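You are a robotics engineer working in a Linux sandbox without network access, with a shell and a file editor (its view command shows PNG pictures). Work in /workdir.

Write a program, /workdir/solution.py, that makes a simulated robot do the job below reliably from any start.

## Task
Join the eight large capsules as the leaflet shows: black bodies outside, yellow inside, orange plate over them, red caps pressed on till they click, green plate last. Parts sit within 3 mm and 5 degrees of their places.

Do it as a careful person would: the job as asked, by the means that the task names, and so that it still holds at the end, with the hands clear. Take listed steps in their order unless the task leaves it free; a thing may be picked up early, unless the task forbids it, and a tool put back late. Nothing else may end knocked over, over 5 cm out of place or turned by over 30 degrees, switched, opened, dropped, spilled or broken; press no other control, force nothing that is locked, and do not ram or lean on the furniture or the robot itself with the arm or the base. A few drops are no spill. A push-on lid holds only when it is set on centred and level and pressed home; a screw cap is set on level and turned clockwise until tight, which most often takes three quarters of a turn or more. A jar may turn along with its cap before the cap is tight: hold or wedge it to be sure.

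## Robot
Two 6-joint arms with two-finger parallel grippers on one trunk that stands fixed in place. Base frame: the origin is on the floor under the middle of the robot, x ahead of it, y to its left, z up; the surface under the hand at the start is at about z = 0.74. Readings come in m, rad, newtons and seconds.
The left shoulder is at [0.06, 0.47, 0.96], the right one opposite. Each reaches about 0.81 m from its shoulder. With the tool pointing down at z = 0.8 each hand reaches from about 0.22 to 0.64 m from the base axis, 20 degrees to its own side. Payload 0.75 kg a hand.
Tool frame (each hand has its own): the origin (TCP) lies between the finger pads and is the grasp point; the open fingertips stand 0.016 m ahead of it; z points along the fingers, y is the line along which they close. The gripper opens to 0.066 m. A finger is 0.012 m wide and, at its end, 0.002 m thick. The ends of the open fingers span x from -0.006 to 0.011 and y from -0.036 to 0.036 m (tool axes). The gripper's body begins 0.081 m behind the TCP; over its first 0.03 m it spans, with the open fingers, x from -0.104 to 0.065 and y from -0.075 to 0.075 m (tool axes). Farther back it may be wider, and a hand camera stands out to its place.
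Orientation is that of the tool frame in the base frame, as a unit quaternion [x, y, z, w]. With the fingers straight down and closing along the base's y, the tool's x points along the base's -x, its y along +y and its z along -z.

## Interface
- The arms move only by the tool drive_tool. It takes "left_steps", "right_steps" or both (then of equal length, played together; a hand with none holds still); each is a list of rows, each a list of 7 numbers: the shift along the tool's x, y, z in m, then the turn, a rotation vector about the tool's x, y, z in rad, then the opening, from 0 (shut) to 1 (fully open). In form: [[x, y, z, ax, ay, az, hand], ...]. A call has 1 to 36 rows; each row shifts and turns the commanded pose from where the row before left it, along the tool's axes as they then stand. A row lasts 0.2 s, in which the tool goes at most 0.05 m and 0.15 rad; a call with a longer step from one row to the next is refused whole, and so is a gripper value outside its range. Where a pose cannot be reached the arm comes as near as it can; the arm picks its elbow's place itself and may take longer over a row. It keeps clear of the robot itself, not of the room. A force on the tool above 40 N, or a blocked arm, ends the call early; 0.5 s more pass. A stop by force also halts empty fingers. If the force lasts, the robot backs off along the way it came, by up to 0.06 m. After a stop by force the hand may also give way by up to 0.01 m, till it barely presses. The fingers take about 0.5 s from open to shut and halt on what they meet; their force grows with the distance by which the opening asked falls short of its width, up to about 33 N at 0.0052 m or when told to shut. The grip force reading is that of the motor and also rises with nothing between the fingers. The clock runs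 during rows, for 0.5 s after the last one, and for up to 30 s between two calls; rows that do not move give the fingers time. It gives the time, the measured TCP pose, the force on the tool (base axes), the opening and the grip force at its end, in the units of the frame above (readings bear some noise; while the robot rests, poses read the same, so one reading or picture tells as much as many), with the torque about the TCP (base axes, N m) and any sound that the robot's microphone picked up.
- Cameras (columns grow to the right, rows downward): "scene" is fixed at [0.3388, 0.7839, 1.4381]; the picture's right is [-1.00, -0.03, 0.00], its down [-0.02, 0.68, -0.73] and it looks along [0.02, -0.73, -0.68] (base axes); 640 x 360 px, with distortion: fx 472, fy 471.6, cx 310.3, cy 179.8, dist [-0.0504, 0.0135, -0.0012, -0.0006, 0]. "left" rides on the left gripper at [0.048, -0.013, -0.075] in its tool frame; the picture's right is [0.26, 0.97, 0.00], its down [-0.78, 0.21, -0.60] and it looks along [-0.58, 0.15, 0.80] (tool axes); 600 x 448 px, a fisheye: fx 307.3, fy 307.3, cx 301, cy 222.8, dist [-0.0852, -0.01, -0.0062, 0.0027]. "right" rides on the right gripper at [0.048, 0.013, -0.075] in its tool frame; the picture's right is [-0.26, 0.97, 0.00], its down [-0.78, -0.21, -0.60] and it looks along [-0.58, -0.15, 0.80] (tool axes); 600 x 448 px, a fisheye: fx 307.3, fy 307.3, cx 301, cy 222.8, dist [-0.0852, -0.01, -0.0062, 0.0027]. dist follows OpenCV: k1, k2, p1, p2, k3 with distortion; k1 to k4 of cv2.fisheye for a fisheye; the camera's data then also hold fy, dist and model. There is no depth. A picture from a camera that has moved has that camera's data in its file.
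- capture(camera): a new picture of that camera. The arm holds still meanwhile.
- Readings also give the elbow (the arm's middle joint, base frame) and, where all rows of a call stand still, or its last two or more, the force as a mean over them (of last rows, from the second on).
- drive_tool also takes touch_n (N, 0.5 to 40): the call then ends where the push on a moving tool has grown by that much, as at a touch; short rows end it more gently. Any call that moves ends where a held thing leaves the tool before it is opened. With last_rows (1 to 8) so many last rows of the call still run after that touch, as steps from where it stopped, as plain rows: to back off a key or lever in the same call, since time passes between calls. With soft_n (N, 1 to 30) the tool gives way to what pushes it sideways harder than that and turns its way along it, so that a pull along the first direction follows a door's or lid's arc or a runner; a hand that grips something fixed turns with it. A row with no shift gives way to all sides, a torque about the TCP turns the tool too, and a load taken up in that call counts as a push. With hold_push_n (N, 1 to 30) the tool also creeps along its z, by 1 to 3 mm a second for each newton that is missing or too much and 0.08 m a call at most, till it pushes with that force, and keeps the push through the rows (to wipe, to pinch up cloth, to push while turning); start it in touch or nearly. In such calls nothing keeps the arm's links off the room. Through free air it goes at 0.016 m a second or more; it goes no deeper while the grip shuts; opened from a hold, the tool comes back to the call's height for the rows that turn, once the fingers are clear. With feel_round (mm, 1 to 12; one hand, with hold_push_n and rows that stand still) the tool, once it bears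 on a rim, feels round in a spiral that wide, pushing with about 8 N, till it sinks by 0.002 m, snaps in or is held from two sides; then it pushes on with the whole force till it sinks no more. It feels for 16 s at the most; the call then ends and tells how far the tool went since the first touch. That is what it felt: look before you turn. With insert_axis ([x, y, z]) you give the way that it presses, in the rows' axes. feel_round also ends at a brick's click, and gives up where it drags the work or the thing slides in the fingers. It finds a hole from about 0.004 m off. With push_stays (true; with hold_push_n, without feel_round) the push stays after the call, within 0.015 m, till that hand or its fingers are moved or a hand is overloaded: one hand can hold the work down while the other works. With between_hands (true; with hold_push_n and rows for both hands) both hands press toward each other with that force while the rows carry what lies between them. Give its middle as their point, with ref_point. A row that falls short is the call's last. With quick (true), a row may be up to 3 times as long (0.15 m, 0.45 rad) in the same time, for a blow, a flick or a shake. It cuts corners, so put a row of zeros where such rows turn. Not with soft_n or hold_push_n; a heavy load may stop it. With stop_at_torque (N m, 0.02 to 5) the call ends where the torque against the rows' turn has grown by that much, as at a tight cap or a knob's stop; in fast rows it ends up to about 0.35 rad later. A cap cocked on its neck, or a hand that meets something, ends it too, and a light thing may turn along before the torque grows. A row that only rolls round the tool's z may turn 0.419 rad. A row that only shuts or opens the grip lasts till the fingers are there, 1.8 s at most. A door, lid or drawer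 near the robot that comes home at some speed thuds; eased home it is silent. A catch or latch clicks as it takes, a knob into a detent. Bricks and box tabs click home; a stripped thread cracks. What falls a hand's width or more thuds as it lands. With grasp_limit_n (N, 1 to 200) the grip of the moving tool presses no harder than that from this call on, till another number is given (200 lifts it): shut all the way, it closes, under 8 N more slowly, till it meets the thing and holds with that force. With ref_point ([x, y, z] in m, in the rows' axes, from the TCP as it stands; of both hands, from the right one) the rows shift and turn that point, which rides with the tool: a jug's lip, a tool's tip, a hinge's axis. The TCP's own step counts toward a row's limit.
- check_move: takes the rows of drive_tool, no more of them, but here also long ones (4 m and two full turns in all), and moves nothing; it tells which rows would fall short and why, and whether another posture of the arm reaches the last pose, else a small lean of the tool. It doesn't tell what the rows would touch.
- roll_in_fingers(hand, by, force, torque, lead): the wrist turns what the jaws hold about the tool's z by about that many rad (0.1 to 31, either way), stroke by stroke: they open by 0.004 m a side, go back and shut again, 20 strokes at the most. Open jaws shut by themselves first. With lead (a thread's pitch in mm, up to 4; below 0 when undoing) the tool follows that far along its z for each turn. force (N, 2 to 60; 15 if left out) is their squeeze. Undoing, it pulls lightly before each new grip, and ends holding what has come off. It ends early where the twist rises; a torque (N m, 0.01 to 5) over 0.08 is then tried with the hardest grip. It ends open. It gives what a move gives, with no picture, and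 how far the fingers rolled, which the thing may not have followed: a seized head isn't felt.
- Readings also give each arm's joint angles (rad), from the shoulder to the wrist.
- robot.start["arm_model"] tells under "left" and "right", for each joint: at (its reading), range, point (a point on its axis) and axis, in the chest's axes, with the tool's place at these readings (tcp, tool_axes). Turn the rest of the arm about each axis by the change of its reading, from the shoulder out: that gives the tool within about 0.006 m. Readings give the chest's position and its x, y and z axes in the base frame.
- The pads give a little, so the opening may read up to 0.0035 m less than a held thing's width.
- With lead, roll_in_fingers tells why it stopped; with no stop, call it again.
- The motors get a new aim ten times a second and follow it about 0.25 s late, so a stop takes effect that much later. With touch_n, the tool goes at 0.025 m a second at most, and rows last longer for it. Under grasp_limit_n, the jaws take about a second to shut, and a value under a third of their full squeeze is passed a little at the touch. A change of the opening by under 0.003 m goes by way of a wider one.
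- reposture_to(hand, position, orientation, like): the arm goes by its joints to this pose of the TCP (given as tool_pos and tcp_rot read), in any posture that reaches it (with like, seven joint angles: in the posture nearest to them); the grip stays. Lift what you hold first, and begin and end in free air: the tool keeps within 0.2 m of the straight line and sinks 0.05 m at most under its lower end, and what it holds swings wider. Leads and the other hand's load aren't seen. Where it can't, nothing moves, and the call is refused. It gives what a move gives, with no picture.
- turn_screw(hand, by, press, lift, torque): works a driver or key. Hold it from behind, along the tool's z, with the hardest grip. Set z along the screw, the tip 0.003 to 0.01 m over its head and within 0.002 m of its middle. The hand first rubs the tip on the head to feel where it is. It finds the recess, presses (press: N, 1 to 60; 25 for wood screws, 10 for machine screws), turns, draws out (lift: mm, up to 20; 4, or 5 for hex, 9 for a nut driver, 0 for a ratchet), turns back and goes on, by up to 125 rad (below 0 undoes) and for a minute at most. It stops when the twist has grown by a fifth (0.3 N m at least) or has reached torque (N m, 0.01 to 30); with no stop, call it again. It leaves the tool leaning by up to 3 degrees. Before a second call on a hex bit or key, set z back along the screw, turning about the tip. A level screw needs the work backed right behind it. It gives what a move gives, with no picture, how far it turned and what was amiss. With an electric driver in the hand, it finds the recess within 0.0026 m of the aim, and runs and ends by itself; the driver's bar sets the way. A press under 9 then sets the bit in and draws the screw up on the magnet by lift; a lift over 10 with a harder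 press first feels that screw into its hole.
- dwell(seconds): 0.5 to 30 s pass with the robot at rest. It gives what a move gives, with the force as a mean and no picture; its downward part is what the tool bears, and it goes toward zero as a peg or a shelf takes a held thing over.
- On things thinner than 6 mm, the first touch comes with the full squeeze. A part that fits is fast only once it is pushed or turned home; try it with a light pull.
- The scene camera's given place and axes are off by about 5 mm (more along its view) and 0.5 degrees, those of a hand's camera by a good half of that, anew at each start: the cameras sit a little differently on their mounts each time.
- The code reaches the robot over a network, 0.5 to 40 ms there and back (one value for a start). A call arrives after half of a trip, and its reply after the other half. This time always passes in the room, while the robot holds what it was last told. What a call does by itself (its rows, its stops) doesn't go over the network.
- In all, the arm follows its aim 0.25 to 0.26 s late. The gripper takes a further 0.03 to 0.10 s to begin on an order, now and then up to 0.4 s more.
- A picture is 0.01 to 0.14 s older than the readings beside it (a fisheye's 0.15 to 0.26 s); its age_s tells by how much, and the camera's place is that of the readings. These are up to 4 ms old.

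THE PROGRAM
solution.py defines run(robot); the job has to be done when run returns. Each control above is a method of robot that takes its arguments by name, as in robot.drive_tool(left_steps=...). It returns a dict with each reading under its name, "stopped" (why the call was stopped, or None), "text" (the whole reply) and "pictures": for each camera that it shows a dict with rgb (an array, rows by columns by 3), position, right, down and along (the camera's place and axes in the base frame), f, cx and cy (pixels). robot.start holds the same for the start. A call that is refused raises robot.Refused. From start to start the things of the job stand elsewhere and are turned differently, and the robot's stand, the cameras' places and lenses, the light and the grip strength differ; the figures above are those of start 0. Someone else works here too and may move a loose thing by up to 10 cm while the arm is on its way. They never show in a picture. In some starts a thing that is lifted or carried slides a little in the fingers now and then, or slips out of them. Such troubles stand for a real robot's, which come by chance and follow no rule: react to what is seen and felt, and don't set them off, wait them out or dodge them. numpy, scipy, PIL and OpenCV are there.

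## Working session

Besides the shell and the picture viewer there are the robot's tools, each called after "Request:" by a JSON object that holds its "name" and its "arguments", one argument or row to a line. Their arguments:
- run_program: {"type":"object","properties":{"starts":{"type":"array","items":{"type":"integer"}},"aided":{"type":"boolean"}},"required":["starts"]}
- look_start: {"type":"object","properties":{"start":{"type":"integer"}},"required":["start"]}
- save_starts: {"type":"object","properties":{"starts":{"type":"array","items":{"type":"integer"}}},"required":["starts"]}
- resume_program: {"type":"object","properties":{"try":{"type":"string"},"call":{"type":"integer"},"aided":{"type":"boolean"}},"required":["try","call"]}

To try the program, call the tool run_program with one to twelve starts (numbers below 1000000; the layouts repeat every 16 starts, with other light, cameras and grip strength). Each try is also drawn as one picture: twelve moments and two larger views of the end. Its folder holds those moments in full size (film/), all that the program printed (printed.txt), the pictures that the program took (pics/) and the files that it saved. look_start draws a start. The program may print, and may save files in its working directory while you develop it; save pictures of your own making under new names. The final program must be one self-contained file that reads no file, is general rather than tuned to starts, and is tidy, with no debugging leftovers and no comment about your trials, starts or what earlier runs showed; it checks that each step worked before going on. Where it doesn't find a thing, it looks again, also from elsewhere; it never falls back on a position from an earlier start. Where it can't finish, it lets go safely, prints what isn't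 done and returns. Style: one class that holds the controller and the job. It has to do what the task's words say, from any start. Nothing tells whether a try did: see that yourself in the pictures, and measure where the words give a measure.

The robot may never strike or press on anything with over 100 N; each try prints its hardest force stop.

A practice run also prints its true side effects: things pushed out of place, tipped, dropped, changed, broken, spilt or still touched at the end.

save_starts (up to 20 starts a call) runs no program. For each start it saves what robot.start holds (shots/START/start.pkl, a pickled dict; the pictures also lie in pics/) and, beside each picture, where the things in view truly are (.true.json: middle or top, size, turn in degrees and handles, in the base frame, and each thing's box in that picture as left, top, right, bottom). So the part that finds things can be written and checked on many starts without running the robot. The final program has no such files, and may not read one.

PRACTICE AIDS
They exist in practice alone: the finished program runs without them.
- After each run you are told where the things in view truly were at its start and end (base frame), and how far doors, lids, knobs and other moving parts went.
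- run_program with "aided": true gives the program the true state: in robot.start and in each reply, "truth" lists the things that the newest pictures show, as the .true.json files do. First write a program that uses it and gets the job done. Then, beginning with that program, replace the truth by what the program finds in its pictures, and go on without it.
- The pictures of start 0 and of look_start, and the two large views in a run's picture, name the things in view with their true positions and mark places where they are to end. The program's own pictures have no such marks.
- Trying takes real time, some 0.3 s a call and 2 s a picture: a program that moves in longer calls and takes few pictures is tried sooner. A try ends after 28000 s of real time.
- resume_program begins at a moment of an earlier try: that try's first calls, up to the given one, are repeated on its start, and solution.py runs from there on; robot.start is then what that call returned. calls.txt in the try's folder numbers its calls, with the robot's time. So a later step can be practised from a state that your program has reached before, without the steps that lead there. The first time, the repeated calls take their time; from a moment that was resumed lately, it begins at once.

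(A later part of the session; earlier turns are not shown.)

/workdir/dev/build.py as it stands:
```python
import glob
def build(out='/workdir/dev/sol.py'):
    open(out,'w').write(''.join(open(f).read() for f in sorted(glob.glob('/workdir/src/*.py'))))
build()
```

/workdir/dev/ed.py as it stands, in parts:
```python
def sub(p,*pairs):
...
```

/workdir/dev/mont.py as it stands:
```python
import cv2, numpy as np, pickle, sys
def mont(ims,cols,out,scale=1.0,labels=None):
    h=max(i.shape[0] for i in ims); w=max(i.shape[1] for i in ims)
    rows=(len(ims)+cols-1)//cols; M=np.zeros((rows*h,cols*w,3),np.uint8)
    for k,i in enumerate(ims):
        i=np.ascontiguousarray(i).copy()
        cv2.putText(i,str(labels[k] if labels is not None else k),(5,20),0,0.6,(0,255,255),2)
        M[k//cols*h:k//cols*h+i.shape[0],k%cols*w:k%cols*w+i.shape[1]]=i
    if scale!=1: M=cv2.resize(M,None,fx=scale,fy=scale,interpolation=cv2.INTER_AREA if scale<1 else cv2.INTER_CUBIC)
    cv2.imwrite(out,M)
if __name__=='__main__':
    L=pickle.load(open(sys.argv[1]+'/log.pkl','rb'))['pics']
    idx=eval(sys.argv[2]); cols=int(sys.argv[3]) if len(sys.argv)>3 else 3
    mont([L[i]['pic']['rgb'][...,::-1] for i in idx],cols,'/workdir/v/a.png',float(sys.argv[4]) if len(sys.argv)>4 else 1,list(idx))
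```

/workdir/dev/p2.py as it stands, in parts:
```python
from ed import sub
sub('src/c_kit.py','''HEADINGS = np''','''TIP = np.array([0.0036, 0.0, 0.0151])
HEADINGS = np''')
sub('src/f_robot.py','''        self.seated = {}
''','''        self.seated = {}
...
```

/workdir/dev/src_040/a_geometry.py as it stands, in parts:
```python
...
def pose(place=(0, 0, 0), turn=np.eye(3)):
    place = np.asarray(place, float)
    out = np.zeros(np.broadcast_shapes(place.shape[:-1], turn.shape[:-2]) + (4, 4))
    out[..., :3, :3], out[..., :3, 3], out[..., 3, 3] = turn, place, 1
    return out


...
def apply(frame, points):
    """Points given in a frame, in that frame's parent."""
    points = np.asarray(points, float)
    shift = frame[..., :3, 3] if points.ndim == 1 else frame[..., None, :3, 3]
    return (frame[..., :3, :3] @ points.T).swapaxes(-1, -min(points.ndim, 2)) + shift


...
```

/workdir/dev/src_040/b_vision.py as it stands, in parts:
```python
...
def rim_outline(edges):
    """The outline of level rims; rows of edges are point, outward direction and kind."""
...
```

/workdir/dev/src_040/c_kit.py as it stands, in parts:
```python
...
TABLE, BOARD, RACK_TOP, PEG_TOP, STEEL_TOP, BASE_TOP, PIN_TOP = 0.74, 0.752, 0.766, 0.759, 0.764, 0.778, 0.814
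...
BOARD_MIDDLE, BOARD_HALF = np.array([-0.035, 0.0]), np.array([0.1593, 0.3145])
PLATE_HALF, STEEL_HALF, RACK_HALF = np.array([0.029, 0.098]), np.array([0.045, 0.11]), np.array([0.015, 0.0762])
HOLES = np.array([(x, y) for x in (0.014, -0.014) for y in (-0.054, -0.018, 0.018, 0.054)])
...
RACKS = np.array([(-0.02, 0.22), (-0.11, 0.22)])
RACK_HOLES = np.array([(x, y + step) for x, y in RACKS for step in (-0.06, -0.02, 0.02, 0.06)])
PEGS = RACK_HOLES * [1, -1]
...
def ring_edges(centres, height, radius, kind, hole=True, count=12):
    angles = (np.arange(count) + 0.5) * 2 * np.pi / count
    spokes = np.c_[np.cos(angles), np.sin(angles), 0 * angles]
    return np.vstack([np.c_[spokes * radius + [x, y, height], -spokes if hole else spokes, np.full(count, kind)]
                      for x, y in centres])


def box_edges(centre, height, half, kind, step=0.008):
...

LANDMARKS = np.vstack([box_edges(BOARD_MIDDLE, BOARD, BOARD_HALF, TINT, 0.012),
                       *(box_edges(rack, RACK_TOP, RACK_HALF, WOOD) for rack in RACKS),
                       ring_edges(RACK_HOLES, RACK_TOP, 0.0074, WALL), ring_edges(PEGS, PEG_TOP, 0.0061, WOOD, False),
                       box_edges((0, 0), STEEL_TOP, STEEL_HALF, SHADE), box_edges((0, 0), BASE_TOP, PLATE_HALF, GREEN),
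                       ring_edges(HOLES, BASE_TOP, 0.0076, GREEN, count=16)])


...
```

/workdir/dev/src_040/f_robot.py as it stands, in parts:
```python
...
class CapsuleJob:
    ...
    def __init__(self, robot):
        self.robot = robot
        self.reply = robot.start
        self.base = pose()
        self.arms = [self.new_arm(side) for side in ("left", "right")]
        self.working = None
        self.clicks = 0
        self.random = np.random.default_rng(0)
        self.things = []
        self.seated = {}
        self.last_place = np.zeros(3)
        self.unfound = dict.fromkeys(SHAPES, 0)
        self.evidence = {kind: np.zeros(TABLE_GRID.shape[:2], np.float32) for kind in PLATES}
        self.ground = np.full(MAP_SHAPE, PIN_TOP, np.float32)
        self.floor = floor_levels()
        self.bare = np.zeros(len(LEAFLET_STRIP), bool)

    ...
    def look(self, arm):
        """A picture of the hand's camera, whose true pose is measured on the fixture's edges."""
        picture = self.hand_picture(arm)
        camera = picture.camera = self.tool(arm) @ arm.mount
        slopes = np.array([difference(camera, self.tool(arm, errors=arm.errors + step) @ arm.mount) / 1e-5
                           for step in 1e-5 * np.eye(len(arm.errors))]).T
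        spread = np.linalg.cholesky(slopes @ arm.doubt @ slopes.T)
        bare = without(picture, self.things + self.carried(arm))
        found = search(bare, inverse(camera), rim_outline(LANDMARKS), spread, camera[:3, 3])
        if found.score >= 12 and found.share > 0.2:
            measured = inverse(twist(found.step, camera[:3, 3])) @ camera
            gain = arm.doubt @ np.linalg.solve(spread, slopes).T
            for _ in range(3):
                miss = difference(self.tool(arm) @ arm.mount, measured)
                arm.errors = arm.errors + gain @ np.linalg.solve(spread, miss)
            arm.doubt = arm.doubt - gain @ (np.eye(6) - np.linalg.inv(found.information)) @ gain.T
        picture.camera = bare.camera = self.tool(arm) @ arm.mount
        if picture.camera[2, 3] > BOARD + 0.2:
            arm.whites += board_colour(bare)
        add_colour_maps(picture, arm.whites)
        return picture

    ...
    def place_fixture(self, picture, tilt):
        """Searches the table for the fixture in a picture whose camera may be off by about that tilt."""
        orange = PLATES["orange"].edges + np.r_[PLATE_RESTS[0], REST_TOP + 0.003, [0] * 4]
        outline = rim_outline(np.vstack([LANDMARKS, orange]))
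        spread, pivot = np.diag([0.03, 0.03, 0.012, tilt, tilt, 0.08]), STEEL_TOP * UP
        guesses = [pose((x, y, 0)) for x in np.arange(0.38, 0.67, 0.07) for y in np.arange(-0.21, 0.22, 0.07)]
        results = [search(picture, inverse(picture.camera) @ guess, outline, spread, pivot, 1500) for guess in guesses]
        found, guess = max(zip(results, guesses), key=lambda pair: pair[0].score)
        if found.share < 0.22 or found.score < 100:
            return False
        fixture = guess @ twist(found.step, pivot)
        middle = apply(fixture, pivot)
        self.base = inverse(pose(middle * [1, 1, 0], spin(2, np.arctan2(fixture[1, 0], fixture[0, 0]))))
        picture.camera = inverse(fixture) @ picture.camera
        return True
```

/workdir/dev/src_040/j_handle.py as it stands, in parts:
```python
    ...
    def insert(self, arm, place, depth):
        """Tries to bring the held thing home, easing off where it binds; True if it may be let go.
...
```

```bash
cd /workdir; cat src/e_parts.py; cat src/g_motion.py
```

```text
# ---------------------------------------------------------------------------------------------- finding parts

BOARD_SPOTS = np.array([(x, y, BOARD) for x in np.arange(-0.18, 0.12, 0.01) for y in np.arange(-0.3, 0.3, 0.01)])
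BOARD_SPOTS = BOARD_SPOTS[height_at(widened(fixture_heights(), 0.02), BOARD_SPOTS) < BOARD + 0.001]
SOCKETS = np.vstack([np.c_[RACK_HOLES, [BOARD] * 8], np.c_[HOLES, [STEEL_TOP] * 8]]) + BODY.half * UP
TABLE_GRID = np.dstack(np.meshgrid(np.arange(-0.28, 0.3, 0.004), np.arange(-0.58, 0.58, 0.004), 0, indexing="ij"))
TABLE_GRID[..., 2] = np.maximum(height_at(floor_levels(), TABLE_GRID), BOARD) + 0.013


def ramp(values, middle, width):
    return np.clip((values - middle) / width + 0.5, 0, 1)


def sharpened(values):
    """A map with each soft edge made into a step at its middle."""
    high, low = cv2.dilate(values, np.ones((7, 7))), cv2.erode(values, np.ones((7, 7)))
    return low + (high - low) * ramp((values - low) / (high - low + 1e-6), 0.5, 0.3)


def in_view(picture, points):
    ahead = unit(apply(inverse(picture.camera), points))[..., 2] > 0.55
    return ahead & lookup(picture.free, pixels_of(picture, points))


def in_sight(picture, points, heights):
    """Which points show in a picture steeply enough, with nothing of the height map before them."""
    sight = picture.camera[:3, 3] - points
    between = points + sight * np.linspace(0.03, 0.4, 8)[:, None, None]
    unblocked = (height_at(heights, between) < between[..., 2]).all(0)
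    return in_view(picture, points) & (unit(sight)[:, 2] > 0.55) & unblocked


def board_colour(picture):
    """The colour features of the white board's brighter half, in a list that is empty if too little of it shows."""
    seen = BOARD_SPOTS[in_view(picture, BOARD_SPOTS)]
    if len(seen) < 60:
        return []
    features = lookup(picture.features, pixels_of(picture, seen))
    return [np.median(features[features[:, 0] >= np.median(features[:, 0])], 0)]


def add_colour_maps(picture, whites):
    """Notes how much each pixel looks like each kind of thing, and masks off what is dark beyond the table."""
    white = np.median(whites or [(5.35, 0.1, 0.03)], 0).astype(np.float32)
    light, warmth, green = np.moveaxis(picture.features - white, -1, 0)
    red_green, green_blue = warmth / 2 - green, warmth / 2 + green
    tests = {"red": [ramp(-green, 0.2, 0.2)],
             "yellow": [ramp(np.maximum(green_blue, sharpened(green_blue)), 0.54, 0.2), ramp(-red_green, -0.56, 0.12),
                        ramp(red_green, 0.05, 0.1)],
             "black": [ramp(-light, 0.8, 0.4), ramp(-np.abs(red_green - 0.03), -0.22, 0.1),
                       ramp(-np.abs(green_blue - 0.03), -0.25, 0.1), ramp(warmth, -0.14, 0.1)],
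             "orange": [ramp(red_green, 0.36, 0.15), ramp(green, -0.1, 0.1), ramp(green_blue, 0.3, 0.2)],
             "green": [ramp(green, 0.16, 0.12), ramp(-red_green, 0.15, 0.1)],
             "table": [ramp(np.abs(warmth), 0.27, 0.1), ramp(-np.abs(green), -0.12, 0.04), ramp(light, -0.9, 0.2)]}
    tests["hollow"] = tests["red"] + [ramp(white[0] + white[2] - np.log(picture.colour[..., 1] + 15), 1.8, 0.3)]
    tests["dull"] = [ramp(-green, 0.1, 0.1),
                     ramp((picture.colour[..., 1] - picture.colour[..., 0]) / np.exp(white[0]), -0.36, 0.08)]
    picture.maps = {kind: np.minimum.reduce(maps) for kind, maps in tests.items()}
    picture.unhidden, dark = picture.free.copy(), np.nonzero(picture.free & (picture.maps["black"] > 0))
    if len(dark[0]):
        picture.free[dark] = on_level(picture, np.c_[dark[::-1]], TABLE)[:, 0] > TABLE_EDGE + 0.002


def contour(pixels):
    return cv2.convexHull(np.asarray(pixels, np.float32))[:, 0]


def silhouette(picture, frame, points):
    return contour(pixels_of(picture, apply(frame, points)))


def covered(shape, polygons, margin=0):
    """The mask of the pixels in convex polygons and within a margin round them."""
    mask = np.zeros(shape[:2], np.uint8)
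    for polygon in polygons:
        polygon = np.rint(polygon.clip(-2000, 2000) * 16).astype(np.int32)
        cv2.fillConvexPoly(mask, polygon, 1, shift=4)
        cv2.polylines(mask, [np.r_[polygon, polygon[:1]]], False, 1, 2 * margin + 1, shift=4)
    return mask > 0


def without(picture, things):
    """The picture with these things masked off."""
    hidden = covered(picture.free.shape, [silhouette(picture, thing.pose, thing.shape.hull) for thing in things], 2)
    return SimpleNamespace(**{**vars(picture), "free": picture.free & ~hidden})


def solid_outline(kind, count=48):
    """The outline of a body or cap against whatever is neither of its colour nor as dark as the fingers."""
    shape = SHAPES[kind]

    def outline(picture, view):
        facing = (unit(inverse(view)[:3, 3] - shape.hull) * shape.normals).sum(1)
        hull = shape.hull[np.isin(shape.hull[:, 2], shape.hull[facing > 0.3, 2])]
        pixels = project(picture, apply(view, hull))
        ring = cv2.convexHull(pixels.astype(np.float32), returnPoints=False)[:, 0]
        ring = np.r_[ring, ring[0]]
        way = np.r_[0, np.cumsum(np.linalg.norm(np.diff(pixels[ring], axis=0), axis=1))]
        marks = (np.arange(count) + 0.5) / count * way[-1]
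        along = np.array([np.interp(marks, way, column) for column in np.c_[hull[ring], pixels[ring]].T]).T
        points, pixels = along[:, :3], along[:, 3:]
        normals = unit((np.roll(pixels, 1, 0) - np.roll(pixels, -1, 0))[:, ::-1] * [1, -1])
        normals *= np.sign((normals * (pixels - pixels.mean(0))).sum())

        def contrast(lines):
            own, dark = sample(picture.maps[kind], lines), sample(picture.maps["black"], lines)
            return own[:, :-4] - np.maximum(own, dark)[:, 4:]
        return SimpleNamespace(points=points, pixels=pixels, normals=normals, contrast=contrast)
    return outline


def fit_held(picture, kind, frame):
    """The pose of a part between the fingers, which close along its y; it may have slid far from where it was."""
    view, outline, blurs = inverse(picture.camera) @ frame, solid_outline(kind), (4, 2, 1.2, 0.8, 0.6)
    near = fit(picture, view, outline, np.diag([0.0025, 0.0006, 0.0009, 0.01, 0.03, 0.001]), blurs=blurs)
    far = best_fit(picture, view, outline, np.diag([0.004, 0.0006, 0.006, 0.01, 0.03, 0.001]), np.zeros(3),
                   lattice((-1, 0, 1), 0, (-1.2, 0, 1.2), 0, 0, 0), blurs=blurs, noise=1.0)
    found = far if far.score > 1.25 * near.score + 2 else near
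    return frame @ twist(found.step) if found.share > 0.13 else frame


def part_turn(heading, tilt):
    """A part's axes when its top leans toward the heading."""
    return spin(2, heading) @ spin(1, tilt)


def tilt_of(frame):
    return np.arccos(np.clip(frame[2, 2], -1, 1))


def stands_at(thing, seat):
    """Whether a thing is upright over its seat, though it may lean or stick there."""
    aside = np.abs(apply(thing.pose, thing.shape.tips) - seat) - np.abs(thing.shape.tips)
    allowed = 0.009 if thing.shape is BODY else 0.006
    return tilt_of(thing.pose) < 0.5 and np.linalg.norm(aside[:, :2], axis=1).max() < allowed


def pixels_for(picture, place, length):
    """How many pixels a length takes up at a place."""
    return int(picture.focal[0] * length / np.linalg.norm(picture.camera[:3, 3] - place))


def matched(picture, kind, frame, reach, from_side=False):
    """How much of a part's colour lies where it would show, in discs of its width, and where it fits best.

    Its sides count for little where they are seen at a slant, for there they mirror the table. The dark inside of
    a cap does not count from the side, where its shaded flank looks the same.
    """
    shape, eye = SHAPES[kind], apply(inverse(frame), picture.camera[:3, 3])
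    pixels = pixels_of(picture, apply(frame, shape.hull))
    facing = (unit(eye - shape.hull) * shape.normals).sum(1)
    low = np.floor(pixels.min(0)) - 1
    size = (np.ceil(pixels.max(0)) - low + 2).astype(int)
    if size.max() > 250 or (facing > 0.4).sum() < 3:
        return -1.0, frame

    def tally(name, polygon, price):
        fine = covered(3 * size[::-1], [(polygon - low) * 3 + 1]).astype(np.float32)
        spans = (start + np.arange(-reach, length + reach) for start, length in zip(low, size))
        window = np.dstack(np.meshgrid(*spans))
        gains = (lookup(picture.maps[name], window) - np.float32(price)) * lookup(picture.free, window)
        return cv2.matchTemplate(gains, cv2.resize(fine, size, interpolation=cv2.INTER_AREA), cv2.TM_CCORR)

    scores = 1.2 * tally(kind, contour(pixels), 0.2) + 0.8 * tally(kind, contour(pixels[facing > 0.4]), 0.95)
    if shape.mouth is not None and not from_side:
        scores -= tally("hollow", contour(pixels), 0)
        if facing[0] > 0.1:
            scores += 2.5 * tally("hollow", silhouette(picture, frame, shape.mouth), 0.1)
    near = np.maximum(scores - scores.max() + 0.02 * abs(scores.max()) + 1e-3, 0)
    shift = (np.indices(near.shape)[::-1] * near).sum((1, 2)) / near.sum() - reach
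    place = on_level(picture, pixels_of(picture, frame[:3, 3]) + shift, frame[2, 3])[0]
    disc = np.pi * (picture.focal[0] * shape.radius / np.linalg.norm(eye)) ** 2
    return scores.max() / disc, pose(place, frame[:3, :3])


def rest_height(shape, turn):
    return -(shape.hull @ turn[2]).min()


def tilted(shape, spot, tilt):
    """A part's poses, by heading, when it leans on the level where it would stand upright at the spot."""
    turns = part_turn(HEADINGS, tilt)
    return pose(spot + (rest_height(shape, turns[0]) - shape.half) * UP, turns)


def resting(picture, kind, pixel, level, tilt, heading, side_views=()):
    """A part that rests on a level at this tilt and heading, matched near a pixel and rated in further pictures too."""
    turn = part_turn(heading, tilt)
    place = on_level(picture, pixel, level + rest_height(SHAPES[kind], turn))[0]
    score, frame = matched(picture, kind, pose(place, turn), pixels_for(picture, place, 1.2 * SHAPES[kind].radius) + 1)
    score += sum(matched(view, kind, frame, pixels_for(view, place, 0.003), True)[0] for view in side_views)
    return SimpleNamespace(kind=kind, pose=frame, heading=heading, score=score, lead=0.0, sure=True)


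def best_rest(picture, kind, pixel, level, side_views=()):
    """The likeliest of the ways a part may rest, with its lead over the next.

    A cap that shows its inside has a duller red in its middle.
    """
    upright, found = resting(picture, kind, pixel, level, 0, 0), []
    middle = pixels_of(picture, apply(upright.pose, CAP.mouth * [0.4, 0.4, -0.6]))
    dullness = 2 * max(lookup(picture.maps["dull"], middle).mean() - 0.65, 0)
    for tilt, head_start in SHAPES[kind].rests:
        def rated(heading):
            return resting(picture, kind, pixel, level, tilt, heading, side_views)
        options = [rated(heading) for heading in np.arange(12 if 0 < tilt < np.pi else 1) * np.pi / 6]
        first = max(options, key=lambda option: option.score)
        for option in [first] + [other for other in options if np.cos(other.heading - first.heading) < -0.99]:
            for step in (0.26, 0.13, 0.06) if len(options) > 1 else ():
                option = max(option, rated(option.heading - step), rated(option.heading + step),
                             key=lambda one: one.score)
            option.score += head_start + dullness * (tilt > 2.3)
            found.append(option)
    best = max(found, key=lambda option: option.score)
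    best.lead = best.score - max(other.score for other in found if other.pose[:3, 2] @ best.pose[:3, 2] < 0.93)
    return best


def surround(pixels):
    """Pixels a little outside a patch."""
    spokes = ring_edges([(0, 0)], 0, 1, 0, count=24)[:, :2]
    return pixels[(pixels @ spokes.T).argmax(0)] + 3.5 * spokes


def in_socket(picture, kind, pixel):
    """A body that stands in the hole of a rack or of the base plate that shows nearest to a pixel, or None.

    From straight above, an empty hole looks just like a black body; such a sighting is not sure.
    """
    socket = SOCKETS[np.linalg.norm(pixels_of(picture, SOCKETS + BODY.half * UP) - pixel, axis=1).argmin()]
    score, frame = matched(picture, kind, pose(socket), 8)
    if score > 0.6 and np.linalg.norm(frame[:3, 3] - socket) < 0.002:
        sure = kind != "black" or unit(picture.camera[:3, 3] - socket)[2] < 0.97
        return SimpleNamespace(kind=kind, pose=pose(socket), score=score, lead=1.0, sure=sure)
    return None


def sightings(picture, kind, floor, ground):
    """The parts of a kind in a picture; how they rest is told only for those seen closely from above."""
    shape, holes, light = SHAPES[kind], pixels_of(picture, SOCKETS - 0.006 * UP), picture.features[..., 0]
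    least = max(3, pixels_for(picture, picture.camera[:3, 3] * [1, 1, 0] + BOARD * UP, 0.006 * (kind == "black")) | 1)
    mask = cv2.morphologyEx((picture.free & (picture.maps[kind] > 0.5)).astype(np.uint8), cv2.MORPH_OPEN,
                            cv2.getStructuringElement(cv2.MORPH_ELLIPSE, (least, least)))
    for pixels in patches(mask, 20):
        middle, ring = pixels.mean(0), surround(pixels)
        spot = on_level(picture, middle, BOARD + shape.half)
        sight, level = picture.camera[:3, 3] - spot[0], float(height_at(floor, spot[0]))
        distance = np.linalg.norm(sight)
        size = picture.focal[0] * shape.radius / distance
        if not (1.8 < len(pixels) / size ** 2 < 16 and level > 0 and in_sight(picture, spot + 0.02 * UP, ground)[0]):
            continue
        whole = lookup(picture.unhidden, ring).all()
        close = whole and distance < 0.2 and sight[2] > 0.88 * distance
        hole_gap = np.linalg.norm(holes - middle, axis=1).min() / size
        seen = in_socket(picture, kind, middle) if shape is BODY and distance < 0.33 and hole_gap < 3 else None
        if not seen:
            blurred = np.percentile(lookup(light, ring), 40) - np.median(lookup(light, pixels)) < 0.42
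            if kind == "black" and (hole_gap < 1 or blurred):
                continue
            on_end = (resting(picture, kind, middle, level, tilt, 0) for tilt, _ in shape.rests if tilt in (0, np.pi))
            seen = best_rest(picture, kind, middle, level) if close else max(on_end, key=lambda option: option.score)
        seen.doubt = distance * (0.3 + np.arccos(sight[2] / distance)) + (not close) + (not whole)
        if seen.score > 0.45:
            yield seen


def best_box(evidence):
    """The level pose of the plate-sized box on the table grid that holds the most evidence, and how full it is."""
    best = (-1.0, None)
    for heading in np.arange(36) * np.pi / 36:
        stencil = covered((53, 53), [corners((0, 0), PLATE_HALF, heading)[:, ::-1] / 0.004 + 26]).astype(np.float32)
        sums = cv2.filter2D(evidence, -1, stencil / stencil.sum(), borderType=cv2.BORDER_CONSTANT)
        if sums.max() > best[0]:
            best = sums.max(), pose(TABLE_GRID.reshape(-1, 3)[sums.argmax()], spin(2, heading))
    return best


    # ------------------------------------------------------------------------------------------ moving an arm

    def drive(self, arm, orders, opening=None, **options):
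        """Sends the motors' aim through these joint angles, a row each or more; True if nothing stopped it."""
        arm.opening = arm.opening if opening is None else opening
        rows = []
        for order in orders:
            goal = chain(arm.shoulder, np.minimum(order + arm.sag, AIM_HIGH))[0]
            step = difference(arm.aim, goal)
            count = int(max(np.linalg.norm(step[:3]) / 0.047, np.linalg.norm(step[3:]) / 0.14)) + 1
            for left in range(count, 0, -1):
                step = inverse(arm.aim) @ goal
                row = np.round(np.r_[step[:3, 3], vector_of(step[:3, :3])] / left, 4)
                arm.aim = arm.aim @ twist(row)
                rows.append([*row.tolist(), float(arm.opening)])
        arm.order = orders[-1]
        for first in range(0, len(rows), 36):
            self.reply = self.hear(self.robot.drive_tool(**{arm.side + "_steps": rows[first:first + 36]}, **options))
            self.note_joints(arm)
            if self.reply["stopped"] or "out of reach" in self.reply["text"]:
                arm.order = arm.joints - arm.sag * bool(self.reply["stopped"])
                arm.aim = chain(arm.shoulder, arm.order + arm.sag)[0]
                return False
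        return True

    def follow(self, arm, path, opening=None, rest=2, learn=0.5, ease=True):
        """Moves along a path of joint readings; each joint's aim leads by its friction, and eases off at the end."""
        orders, before, lead = [], arm.joints, np.zeros(6)
        for joints in path:
            moving = np.abs(joints - before) > LEAST_TURN
            lead = np.where(moving, np.sign(joints - before) * FRICTION, lead)
            before = np.where(moving, joints, before)
            orders.append(joints + lead)
        if not self.drive(arm, orders + orders[-1:] * rest + [path[-1]] * ease, opening):
            raise RuntimeError(f"the {arm.side} arm was stopped: {self.reply['stopped'] or 'out of reach'}")
        change = learn * np.clip(path[-1] - arm.joints, -0.02, 0.02)
        arm.sag, arm.order = arm.sag + change, arm.order - change

    def reachable(self, arm, tools):
        """The joint readings for tool poses that have to be in reach."""
        joints = self.joints_for(arm, tools)
        if joint_room(joints).min() < -0.03:
            raise RuntimeError(f"the {arm.side} arm does not reach there")
        return joints

    def line(self, arm, tool, stride=0.012, **options):
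        """Moves the tool straight to a pose."""
        start = self.tool(arm)
        step = difference(start, tool)
        count = int(max(np.linalg.norm(step[:3]), np.linalg.norm(step[3:]) * 0.2) / stride) + 1
        tools = np.array([twist(step * k / count, start[:3, 3]) @ start for k in range(1, count + 1)])
        self.follow(arm, self.reachable(arm, tools), **options)

    def settle(self, arm, tool, points, within, axis=UP):
        """Corrects the tool's pose till these points of it lie near the lines, along an axis, on which they should be.

        A tool that stays well off to the same side is blocked; what was learnt from it does not hold.
        """
        sag, misses = arm.sag, []
        for slack in np.linspace(1, 2, 9):
            miss = apply(self.tool(arm), points) - apply(tool, points)
            aside = np.linalg.norm(miss - miss[:, 2:] * axis / axis[2], axis=1).max()
            askew = np.linalg.norm(difference(self.tool(arm), tool)[3:])
            if aside < within * slack and np.abs(miss[:, 2]).max() < 0.002 * slack and askew < 0.02 * slack:
                return
            misses.append(miss.mean(0))
            if len(misses) > 3 and (misses[-4:] @ unit(misses[-1]) > 0.004).all():
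                arm.sag = sag
                raise RuntimeError(f"the {arm.side} hand is blocked")
            self.line(arm, tool)

    def bear_down(self, arm, force, shift):
        """Aims the soft joints so that the tool, shifted sideways by so much, presses straight down with this force."""
        joints = self.reachable(arm, shifted(self.tool(arm), shift * [1, 1, 0]))
        self.follow(arm, [joints - force * jacobian(arm.shoulder, joints)[2] / STIFFNESS], learn=0, ease=False)

    def upward_force(self, arm):
        return self.reply[arm.side + "_wrist_force"][2]

    def swung(self, arm, joints, rise):
        """The joint angles after the shoulder alone has raised the tool by that much."""
        return joints + np.eye(6)[1] * rise / jacobian(arm.shoulder, joints)[2, 1]

    def above(self, arm, tool):
        """The pose over a tool pose from which the arm can travel."""
        wanted = np.clip(0.012 - clearance(self.skyline(), tool, self.carried_points(arm)), 0, 0.08)
        tools = shifted(tool, np.linspace(wanted, 0, 9)[:, None] * UP)
        return tools[np.argmax(joint_room(self.joints_for(arm, tools)) > -0.02)]

    def rise(self, arm):
        self.line(arm, self.above(arm, self.tool(arm)))

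    def travel(self, arm, tool, gap=None):
        """Swings the arm by its joints to a pose in free air, lifting it over whatever is in the way."""
        start, goal = arm.joints, self.reachable(arm, tool)
        heights, points = self.skyline(), self.carried_points(arm)
        count = int(np.abs((goal - start) / [0.07, 0.07, 0.08, 0.11, 0.1, 0.13]).max()) + 3
        share = np.arange(1, count + 1)[:, None] / count
        ends = clearance(heights, np.array([self.tool(arm), tool]), points)
        wanted = np.minimum(0.018, np.minimum(ends[0] + share * 0.1, ends[1] + (1 - share) * 0.1))[:, 0] - 0.001
        for lift in np.arange(0, 0.6, 0.03):
            path = start + (goal - start) * share - lift * np.sqrt(np.sin(np.pi * share).clip(0)) * np.eye(6)[1]
            if (clearance(heights, np.array([self.tool(arm, joints) for joints in path]), points) >= wanted).all():
                break
        else:
            raise RuntimeError(f"the {arm.side} arm has no free way")
        opening = None if gap is None else gap / FULL_GAP
        self.follow(arm, np.vstack([path[:-1], path[-2] * 0.3 + goal * 0.7, goal]), opening, learn=0.3)

    def grip(self, arm, gap, rest=1, **options):
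        """Sets the fingers' gap with the arm at rest."""
        self.drive(arm, [arm.order] * rest, min(gap / FULL_GAP, 1), **options)

    def park(self, arm):
        self.travel(arm, self.tool(arm, np.array([0.8 * np.sign(arm.shoulder[1]), -0.48, 2.24, 0, 1.4, 0])))

    def use(self, arm):
        """Only one arm is over the table at a time."""
        if self.working not in (None, arm.side):
            self.park(next(other for other in self.arms if other is not arm))
        self.working = arm.side
```

```bash
cd /workdir/dev; cat e62.py; cat lk.py; timeout 300 python e62.py | tail -50
```

```text
from lk import *
from multiprocessing import Pool
def state(d,c):
    st=sorted(glob.glob(d+'/state_*.pkl'),key=lambda f:int(f.split('state_')[-1].split('_')[0]))
    job=CapsuleJob.__new__(CapsuleJob); job.__dict__.update(U(open([f for f in st if int(f.split('state_')[-1].split('_')[0])<=c][-1],'rb')).load()); return job
def one(d):
    out=[]; last=None; kind=None; settle=0; cs=calls(d)
    for line in open(d+'/dev.log'):
        w=line.split()
        if len(w)>3 and w[2]=='STEP': kind=w[4]; step=int(w[3])
        if len(w)>3 and w[2]=='route': route=' '.join(w[3:])
        if len(w)>3 and w[2]=='hold': last=int(w[0])
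        if len(w)>3 and w[2]=='settle': settle=int(w[4])
        if len(w)>3 and w[2]=='lower' and last in cs and 'final' in route and kind in PARTS:
            l=U(open(f'{d}/looks/{last}.pkl','rb')).load(); job=state(d,last); arm=[a for a in job.arms if a.side==l['side']][0]
            out.append((d[-11:],step,kind,route,job.joints_for(arm,l['tool']),settle,float(w[4]),last)); last=None
    return out
if __name__=='__main__':
    with Pool(2) as P_: R=sum(P_.map(one,sorted(glob.glob('/workdir/runs/03[678]*')+glob.glob('/workdir/runs/040*'))),[])
    pickle.dump(R,open('/tmp/R62.pkl','wb'))
    J=np.array([r[4] for r in R]); bad=np.array([r[6]>10 for r in R]); S=np.array([r[5] for r in R])
    for j,edges in ((2,[0,.6,.7,.8,.9,1,1.2,1.5,3]),(1,[-1,.6,.8,.9,1,1.1,1.15,1.3]),(4,[0,.25,.35,.5,.7,1,3])):
        print('joint',j+1,' | '.join('%.2f-%.2f n%d bad %.0f%% settle %.1f'%(a,b,m.sum(),100*bad[m].mean(),S[m].mean()) for a,b in zip(edges,edges[1:]) for m in [(J[:,j]>a)&(J[:,j]<=b)] if m.any()))
    seen=set()
    for r in R:
        if r[4][2]<0.72 and r[:2] not in seen: seen.add(r[:2]); print(r[0],r[1],r[3],np.round(r[4],2),[(q[5],q[6]) for q in R if q[:2]==r[:2]][:6])
"""lk.py RUN call,call,... [cols scale crop] : overlays of believed things on looks"""
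import build,sys
from wrap import *
from mont import mont
def load(run,call,white=None):
    d=glob.glob('/workdir/runs/%s*'%run)[0] if '/' not in run else run
    l=U(open(f'{d}/looks/{call}.pkl','rb')).load(); raw=dict(l['raw']); raw['rgb']=cv2.imdecode(raw['rgb'],1)
    p=prepare(raw); p.camera=l['camera']; p.rgb=raw['rgb']; slices=finger_slices(l['gap'])
    p.free&=~covered(p.free.shape,[silhouette(p,l['tool'],np.vstack(pair)*[1,side,1]) for pair in zip(slices,slices[1:]) for side in (1,-1)],2)
    add_colour_maps(p,[l['white'] if white is None else white[l['side']]])
    if l['held']: l['held'].pose=l['tool']@l['in_hand']
    return p,l
def calls(d): return sorted(int(os.path.basename(f)[:-4]) for f in glob.glob(d+'/looks/*.pkl'))
def whites(d):
    W={'left':[],'right':[]}
    for c in calls(d)[:14]:
        p,l=load(d,c); W[l['side']]+=board_colour(p)
    return {k:np.median(v,0) for k,v in W.items()}
def draw(p,l,scale=1,extra=(),over=True):
    im=cv2.resize(p.rgb,None,fx=scale,fy=scale,interpolation=cv2.INTER_CUBIC)
    def poly(px,c): cv2.polylines(im,[np.rint(((px+.5)*scale-.5)*16).astype(np.int32)],True,c,1,cv2.LINE_AA,4)
    if over:
        for t in l['things']+([l['held']] if l['held'] else [])+list(extra):
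            if unit(apply(inverse(p.camera),t.pose[:3,3]))[2]<0.4: continue
            if t.kind in PLATES:
                for q in pixels_of(p,apply(t.pose,t.shape.edges[:,:3])): cv2.circle(im,tuple(np.rint((q+.5)*scale-.5).astype(int).tolist()),1,(0,255,255),-1)
            else: poly(silhouette(p,t.pose,t.shape.hull),(0,255,255))
    return im
if __name__=='__main__':
    cv2.imwrite('/workdir/v/a.png',np.zeros((8,8),np.uint8))
    a=sys.argv; cols=int(a[3]) if len(a)>3 else 2; sc=float(a[4]) if len(a)>4 else 1; crop=eval(a[5]) if len(a)>5 else None; ims=[]
    for c in a[2].split(','):
        p,l=load(a[1],c.strip('n')); im=draw(p,l,sc,over='n' not in c)
        if crop: x0,y0,x1,y1=(int(v*sc) for v in crop); im=im[y0:y1,x0:x1].copy()
        cv2.putText(im,c,(4,14),0,0.5,(255,0,255),1); ims.append(im)
    while len(ims)%cols: ims.append(ims[0]*0)
    cv2.imwrite('/workdir/v/a.png',np.vstack([np.hstack(ims[i:i+cols]) for i in range(0,len(ims),cols)])[...,::-1])
joint 3 0.00-0.60 n22 bad 73% settle 4.0 | 0.60-0.70 n31 bad 29% settle 4.4 | 0.70-0.80 n33 bad 21% settle 4.0 | 0.80-0.90 n77 bad 14% settle 4.4 | 0.90-1.00 n210 bad 18% settle 4.1 | 1.00-1.20 n298 bad 26% settle 4.0 | 1.20-1.50 n296 bad 26% settle 4.1 | 1.50-3.00 n45 bad 9% settle 4.0
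joint 2 -1.00-0.60 n17 bad 6% settle 3.6 | 0.60-0.80 n337 bad 25% settle 4.1 | 0.80-0.90 n220 bad 29% settle 4.2 | 0.90-1.00 n286 bad 18% settle 3.9 | 1.00-1.10 n96 bad 14% settle 4.3 | 1.10-1.15 n37 bad 35% settle 4.4 | 1.15-1.30 n19 bad 68% settle 4.0
joint 5 0.35-0.50 n3 bad 0% settle 5.3 | 0.50-0.70 n330 bad 23% settle 4.2 | 0.70-1.00 n551 bad 23% settle 4.2 | 1.00-3.00 n128 bad 30% settle 3.3
036_start80 16 right cost 1.1 final pitch -35 [ 1.1  1.1  0.7 -0.6  1.  -1.9] [(7, -1.0)]
036_start92 4 left cost 0.4 final pitch -29 [-0.7  1.1  0.7 -0.4  1.1 -2.2] [(8, 1.5)]
036_start92 10 right cost 1.6 final pitch -40 [ 0.9  1.1  0.7 -0.6  0.8 -2.2] [(4, 11.8), (5, -2.1)]
036_start92 15 right cost 1.9 final pitch -40 [ 1.   1.1  0.6 -0.5  0.8 -2.3] [(4, 10.1), (0, 13.9), (5, -2.7)]
036_start93 1 left cost 1.1 final pitch -40 [-0.8  1.1  0.7 -0.2  0.7 -2.8] [(6, 0.5)]
036_start94 6 left cost 1.0 final pitch -45 [-0.9  1.1  0.7  0.7  0.7  2.1] [(4, 2.1)]
036_start94 9 right cost 3.9 final pitch 45 [ 0.9  1.1  0.7 -0.8  1.   1.3] [(4, 10.9), (2, 12.6), (6, -0.4)]
036_start94 10 right cost 1.9 final pitch -35 [ 0.8  1.1  0.7 -0.3  0.8 -2.6] [(3, -1.6)]
37_start108 10 right cost 1.6 final pitch -40 [ 0.9  1.1  0.7 -0.6  0.9 -2.2] [(9, -1.0)]
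37_start108 15 right cost 2.0 final pitch -40 [ 1.   1.1  0.6 -0.5  0.8 -2.3] [(3, -2.4)]
37_start109 1 left cost 1.1 final pitch -40 [-0.8  1.1  0.7 -0.2  0.7 -2.8] [(9, 1.1)]
37_start110 9 right cost 3.9 final pitch -40 [ 0.9  1.2  0.6 -0.7  1.1 -1.9] [(2, 11.8), (6, -1.4)]
37_start110 10 right cost 1.8 final pitch -35 [ 0.8  1.2  0.5 -0.4  1.  -2.5] [(5, 10.6), (2, 11.4), (6, 11.2), (1, -2.7)]
37_start110 15 right cost 1.7 final pitch -40 [ 0.9  1.2  0.6 -0.6  0.9 -2.3] [(1, -0.0)]
37_start111 4 left cost 1.2 final pitch -35 [-0.9  1.1  0.6  0.3  0.9  2.5] [(4, 12.3), (2, 0.6)]
37_start111 12 right cost 1.9 final pitch -40 [ 0.9  1.1  0.7 -0.5  0.8 -2.4] [(2, 13.2), (6, -0.0)]
37_start111 16 right cost 1.4 final pitch -40 [ 1.   1.1  0.7 -0.6  0.8 -2.1] [(8, 12.0), (5, -1.7)]
38_start120 15 right cost 1.9 final pitch -40 [ 1.   1.1  0.7 -0.5  0.8 -2.3] [(4, 11.6), (5, -1.2)]
38_start121 6 left cost 2.9 final pitch 45 [-0.8  1.1  0.7 -0.2  0.6  0.3] [(9, -0.2)]
38_start124 15 right cost 2.0 final pitch -40 [ 1.   1.1  0.6 -0.5  0.8 -2.3] [(2, -0.6)]
38_start125 1 left cost 1.2 final pitch -40 [-0.8  1.1  0.7 -0.2  0.7 -2.8] [(0, 0.7)]
38_start125 12 left cost 3.0 final pitch 29 [-0.8  1.1  0.6  0.1  0.9 -0.1] [(4, 12.7), (1, 12.9), (6, -0.1)]
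38_start126 9 right cost 3.7 final pitch -40 [ 0.9  1.1  0.6 -0.7  1.1 -1.9] [(6, 12.1), (3, 11.2), (2, -1.5)]
38_start126 10 right cost 1.8 final pitch -35 [ 0.8  1.1  0.7 -0.3  0.8 -2.6] [(5, -2.6)]
38_start142 9 right cost 3.9 final pitch 45 [ 0.9  1.1  0.6 -0.8  1.   1.3] [(3, 0.5)]
38_start142 10 right cost 1.8 final pitch -35 [ 0.8  1.1  0.7 -0.3  0.8 -2.6] [(5, -1.5)]
38_start142 15 right cost 1.9 final pitch -40 [ 0.9  1.2  0.6 -0.6  0.9 -2.3] [(4, -2.2)]
40_start216 9 right cost 2.1 final pitch -25 [0.7 1.1 0.6 0.3 1.1 2.5] [(7, -0.9)]
40_start216 15 right cost 1.9 final pitch -40 [ 1.   1.1  0.7 -0.5  0.8 -2.2] [(2, -1.9)]
40_start217 6 left cost 2.9 final pitch 45 [-0.9  1.1  0.7 -0.2  0.6  0.4] [(2, 1.0)]
40_start218 15 right cost 1.8 final pitch -40 [ 1.   1.1  0.7 -0.5  0.8 -2.3] [(6, -1.7)]
40_start220 4 left cost 0.4 final pitch -29 [-0.7  1.1  0.6 -0.4  1.1 -2.2] [(2, 3.9)]
40_start220 10 right cost 1.5 final pitch -40 [ 0.9  1.1  0.7 -0.6  0.8 -2.2] [(4, 11.6), (2, -2.2)]
40_start220 15 right cost 2.0 final pitch -40 [ 1.   1.1  0.6 -0.5  0.8 -2.3] [(8, -1.6)]
40_start221 1 left cost 1.1 final pitch -40 [-0.8  1.1  0.7 -0.2  0.7 -2.8] [(5, 1.1)]
40_start237 1 left cost 1.1 final pitch -40 [-0.8  1.1  0.7 -0.2  0.7 -2.8] [(0, 10.4), (8, 1.1)]
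40_start238 4 left cost 3.2 final pitch -45 [-0.9  1.2  0.5  0.5  0.7  2.4] [(4, 18.4), (5, 20.2), (6, 19.3), (5, 11.7), (8, 15.4), (4, 23.0)]
```

```bash
cd /workdir; sed -n '/STEP 4/,$p' runs/040_start238/dev.log | grep -v "settle\|confirm\|hold gap" | cut -c1-230 | head -70
```

```text
 174   292 STEP 4 black
 178   310   inspect (102.5,-61.4,769.0) lead 1.10 true-est(0.5,0.4,0.0) tilt 0/0
 178   310   no route
 178   310 SETBACK do_step there is no way to take the black part
 179   312 STEP 4 black
 182   325   inspect (-150.1,215.0,769.0) lead 0.92 true-est(0.1,0.0,0.0) tilt 0/0
 182   325   route left cost 3.2 final pitch -45
 197   352    look sc 5 sh 0.04 step (-0.2,-0.0,-0.2)
 205   362   lower left 18.4  (0.4,-1.2,16.1)-1 (0.9,-1.3,15.9)3 (0.8,-1.1,14.0)5 (0.1,-0.2,10.7)3 (3.8,-4.1,18.4)5
 207   363    look sc 0 sh 0.01 step (0.0,0.0,-0.0)
 209   365    look sc 3 sh 0.03 step (0.3,-0.0,0.0)
 216   374   lower left 20.2  (1.0,-1.0,17.7)-0 (1.7,-2.6,20.4)6 (2.1,-2.9,20.2)5
 229   389   lower left 19.3  (1.2,-1.3,21.7)0 (0.0,-1.2,17.7)2 (-1.9,0.9,5.9)-0 (1.1,-1.3,19.3)6
 231   390    look sc 3 sh 0.03 step (-0.0,0.0,0.0)
 245   407   lower left 11.7  (0.6,-1.2,17.9)-2 (-0.1,-0.5,15.3)1 (-0.1,-0.2,14.3)1 (0.4,1.3,11.6)2 (0.4,0.8,8.8)0 P2[9, -8, 0] (0.5,0.7,8.4)-0 P4[-5, 8, 3] (-0.3,1.2,8.0)3 P7[-13, 17, 6] (-3.0,2.2,11.7)6
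 247   408    look sc 11 sh 0.08 step (-0.2,-0.1,0.1)
 249   410    look sc 4 sh 0.03 step (-0.0,-0.3,0.3)
 259   423   lower left 15.4  (0.9,-1.3,16.1)2 (0.1,-2.9,15.8)5 (-0.1,-3.0,15.4)7
 261   424    look sc 0 sh 0.00 step (-0.1,0.0,-0.0)
 269   434   lower left 23.0  (0.4,-1.4,21.2)2 (1.1,-1.6,22.8)5 (1.1,-1.6,23.0)5
 273   436    look sc 2 sh 0.02 step (0.1,-0.0,-0.0)
 282   449   lower left 28.6  (0.4,-0.8,19.8)2 (0.8,-1.3,22.2)6 (2.1,-3.3,28.6)6
 284   450    look sc 8 sh 0.08 step (0.2,-0.1,0.3)
 286   452    look sc 1 sh 0.01 step (0.0,0.0,-0.0)
 292   459   lower left 15.1  (1.2,-1.5,20.7)6 (1.7,-0.9,17.4)5 (1.7,-0.9,17.3)7 (1.2,-1.3,15.0)6 (1.1,-1.2,15.1)7
 296   462    look sc 13 sh 0.14 step (0.1,-0.0,0.2)
 299   467 SETBACK do_step the left hand is blocked
 304   477    look sc 8 sh 0.57 step (0.3,-0.1,-0.1)
 306   479    look sc 4 sh 0.21 step (0.2,0.5,0.1)
 315   490   lower left 1.9  (0.8,-0.8,16.9)0 (-1.0,0.7,11.0)3 (-0.9,0.9,10.3)5 (1.0,-1.2,2.7)3 (0.9,-1.0,1.9)-0
 318   494 STEP 4 black
 320   498   inspect (-188.0,242.2,769.0) lead 1.57 true-est(0.0,-0.2,0.0) tilt 0/0
 320   498   route left cost 3.1 final pitch -45
 324   504    look sc 7 sh 0.36 step (0.1,0.0,0.0)
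 333   515    look sc 0 sh 0.02 step (0.0,-0.0,-0.0)
 346   538   lower left 14.1  (1.1,-0.9,17.9)-1 (0.7,0.1,14.5)2 (0.4,-0.5,14.2)3 (0.1,-0.6,14.1)5
 350   540    look sc 1 sh 0.01 step (0.0,-0.0,-0.0)
 365   560   lower left 1.9  (0.9,-0.7,18.3)-2 (0.7,0.8,16.6)0 (-0.4,1.3,14.6)1 (-1.7,1.8,12.2)3 (-4.3,1.6,8.5)3 P2[-11, 11, 3] (-3.3,1.6,8.2)3 P4[-9, 10, 3] (-3.8,1.5,5.2)3 (-2.8,0.2,1.9)-3
 369   564   is_seated False sc 1.10 true-est(-4.0,0.0,0.0) tilt 0/0
 373   582   is_seated False sc 0.52 true-est(-4.0,0.0,0.0) tilt 0/0
 375   585   is_seated False sc 0.74 true-est(-4.0,0.0,0.0) tilt 0/0
 377   588   is_seated False sc 0.25 true-est(-4.0,0.0,0.0) tilt 0/0
 380   598   is_seated False sc 1.18 true-est(-4.0,0.0,0.0) tilt 0/0
 380   598   STRAIGHTEN (-4.3,-0.4,0.0)
 397   632   is_seated False sc 0.47 true-est(-4.0,1.0,0.0) tilt 0/0
 399   638   is_seated False sc 0.48 true-est(-4.0,1.0,0.0) tilt 0/0
 401   645   is_seated False sc 0.02 true-est(-4.0,1.0,0.0) tilt 0/0
 404   655   is_seated False sc 0.86 true-est(-4.0,1.0,0.0) tilt 0/0
 404   655   STRAIGHTEN (-4.7,-0.2,0.0)
 416   671   is_seated False sc 0.40 true-est(-4.0,1.0,0.0) tilt 0/0
 418   674   is_seated False sc 0.36 true-est(-4.0,1.0,0.0) tilt 0/0
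 420   680   is_seated False sc 0.58 true-est(-4.0,1.0,0.0) tilt 0/0
 422   686   is_seated False sc 0.15 true-est(-4.0,1.0,0.0) tilt 0/0
 422   686 SETBACK do_step the black part is not in its seat
 423   688 STEP 4 black
 432   712 SETBACK do_step the black part is not where it was seen
 433   713 STEP 4 black
 433   713 SEARCH black
 467   800   found ['(102.5,-61.4,769.0)', '(-179.1,284.5,769.0)', '(-110.0,280.0,769.0)', '(-9.8,147.8,769.0)']
 475   823 SETBACK do_step the black part is not where it was seen
 476   825 STEP 4 black
 476   825 SEARCH black
 505   904    look sc 8 sh 0.06 step (0.2,0.0,-0.0)
 515   925   inspect (-124.8,-0.3,766.3) lead 0.00 true-est(-0.2,0.3,0.7) tilt 0/1
 517   930   inspect (-58.5,-408.8,747.2) lead 0.00 true-est(-0.5,0.8,-1.2) tilt 0/0
 517   930   found ['(102.5,-61.4,769.0)', '(-179.1,284.5,769.0)', '(-110.0,280.0,769.0)']
 520   941   inspect (-178.8,285.1,769.0) lead 1.60 true-est(-0.2,-0.1,0.0) tilt 0/0
 520   941   route left cost 3.1 final pitch -45
 524   947    look sc 6 sh 0.30 step (0.1,0.0,-0.0)
 530   954    look sc 0 sh 0.00 step (0.0,0.0,0.0)
```

```bash
cd /workdir; cat dev/ed.py; cat > /tmp/fix1.py <<'EOF'
import sys; sys.path.insert(0,'/workdir/dev')
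from ed import sub
sub('src/c_kit.py', '''LANDMARKS = np.vstack([box_edges(BOARD_MIDDLE, BOARD, BOARD_HALF, TINT, 0.012),
                       *(box_edges(rack, RACK_TOP, RACK_HALF, WOOD) for rack in RACKS),
                       ring_edges(RACK_HOLES, RACK_TOP, 0.0074, WALL), ring_edges(PEGS, PEG_TOP, 0.0061, WOOD, False),
                       box_edges((0, 0), STEEL_TOP, STEEL_HALF, SHADE), box_edges((0, 0), BASE_TOP, PLATE_HALF, GREEN),
                       ring_edges(HOLES, BASE_TOP, 0.0076, GREEN, count=16)])
''', '''BOARD_EDGES = np.vstack([box_edges(BOARD_MIDDLE, BOARD, BOARD_HALF, TINT, 0.012),
                         *(box_edges(rack, RACK_TOP, RACK_HALF, WOOD) for rack in RACKS),
                         ring_edges(RACK_HOLES, RACK_TOP, 0.0074, WALL),
                         ring_edges(PEGS, PEG_TOP, 0.0061, WOOD, False)])
BASE_EDGES = np.vstack([box_edges((0, 0), STEEL_TOP, STEEL_HALF, SHADE), box_edges((0, 0), BASE_TOP, PLATE_HALF, GREEN),
                        ring_edges(HOLES, BASE_TOP, 0.0076, GREEN, count=16)])


def landmarks(base_plate):
    """The fixture's edges; the base plate stands loose on the board, at this pose."""
    moved = np.c_[apply(base_plate, BASE_EDGES[:, :3]), BASE_EDGES[:, 3:6] @ base_plate[:3, :3].T, BASE_EDGES[:, 6]]
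    return np.vstack([BOARD_EDGES, moved])
''')
sub('src/f_robot.py', "rim_outline(LANDMARKS), spread", "rim_outline(landmarks(self.base_plate)), spread",
 "np.vstack([LANDMARKS, orange])", "np.vstack([landmarks(self.base_plate), orange])",
 "        self.base = pose()\n", "        self.base, self.base_plate = pose(), pose()\n")
EOF
python /tmp/fix1.py; grep -n "LANDMARKS" src/*.py; sed -n 1,75p src/a_geometry.py
```

```text
def sub(p,*pairs):
    s=open('/workdir/'+p).read()
    for a,b in zip(pairs[::2],pairs[1::2]):
        if isinstance(a,tuple):
            i=s.index(a[0]); j=s.index(a[1],i) if a[1] else len(s); s=s[:i]+b+s[j:]
        else:
            assert s.count(a)==1,(p,a,s.count(a)); s=s.replace(a,b)
    open('/workdir/'+p,'w').write(s)
"""Joins eight capsules in the plate fixture, as the leaflet shows.

All places are in the fixture's frame: its origin is on the floor under the middle of the base plate, x points
away from the robot and y along the plate. The arms' readings are some degrees off, so each hand camera keeps
measuring its own pose from the fixture's edges, and a filter learns each arm's errors from that.
"""
import re
from types import SimpleNamespace

import cv2
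import numpy as np
from scipy.spatial.transform import Rotation

# ---------------------------------------------------------------------------------------------- geometry

UP = np.array([0.0, 0.0, 1.0])


def spin(axis, angle):
    """Rotation matrices about a coordinate axis."""
    turn = np.zeros(np.shape(angle) + (3, 3))
    i, j = (axis + 1) % 3, (axis + 2) % 3
    turn[..., axis, axis] = 1
    turn[..., i, i] = turn[..., j, j] = np.cos(angle)
    turn[..., j, i] = np.sin(angle)
    turn[..., i, j] = -np.sin(angle)
    return turn


def pose(place=(0, 0, 0), turn=np.eye(3)):
    place = np.asarray(place, float)
    out = np.zeros(np.broadcast_shapes(place.shape[:-1], turn.shape[:-2]) + (4, 4))
    out[..., :3, :3], out[..., :3, 3], out[..., 3, 3] = turn, place, 1
    return out


def inverse(frame):
    back = frame[..., :3, :3].swapaxes(-1, -2)
    return pose(-(back @ frame[..., :3, 3:])[..., 0], back)


def apply(frame, points):
    """Points given in a frame, in that frame's parent."""
    points = np.asarray(points, float)
    shift = frame[..., :3, 3] if points.ndim == 1 else frame[..., None, :3, 3]
    return (frame[..., :3, :3] @ points.T).swapaxes(-1, -min(points.ndim, 2)) + shift


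def turn_of(vector):
    return Rotation.from_rotvec(vector).as_matrix()


def vector_of(turn):
    return Rotation.from_matrix(turn).as_rotvec()


def twist(step, pivot=(0, 0, 0)):
    """The motion that turns by step[3:] about the pivot and shifts by step[:3]."""
    turn = turn_of(step[3:])
    return pose(step[:3] + pivot - turn @ pivot, turn)


def difference(start, end):
    """Shift and turn from one pose to another, in their parent's axes."""
    return np.r_[end[:3, 3] - start[:3, 3], vector_of(end[:3, :3] @ start[:3, :3].T)]


def shifted(frame, shift):
    return pose(frame[..., :3, 3] + shift, frame[..., :3, :3])


def unit(vector):
    return vector / (np.linalg.norm(vector, axis=-1, keepdims=True) + 1e-12)
```

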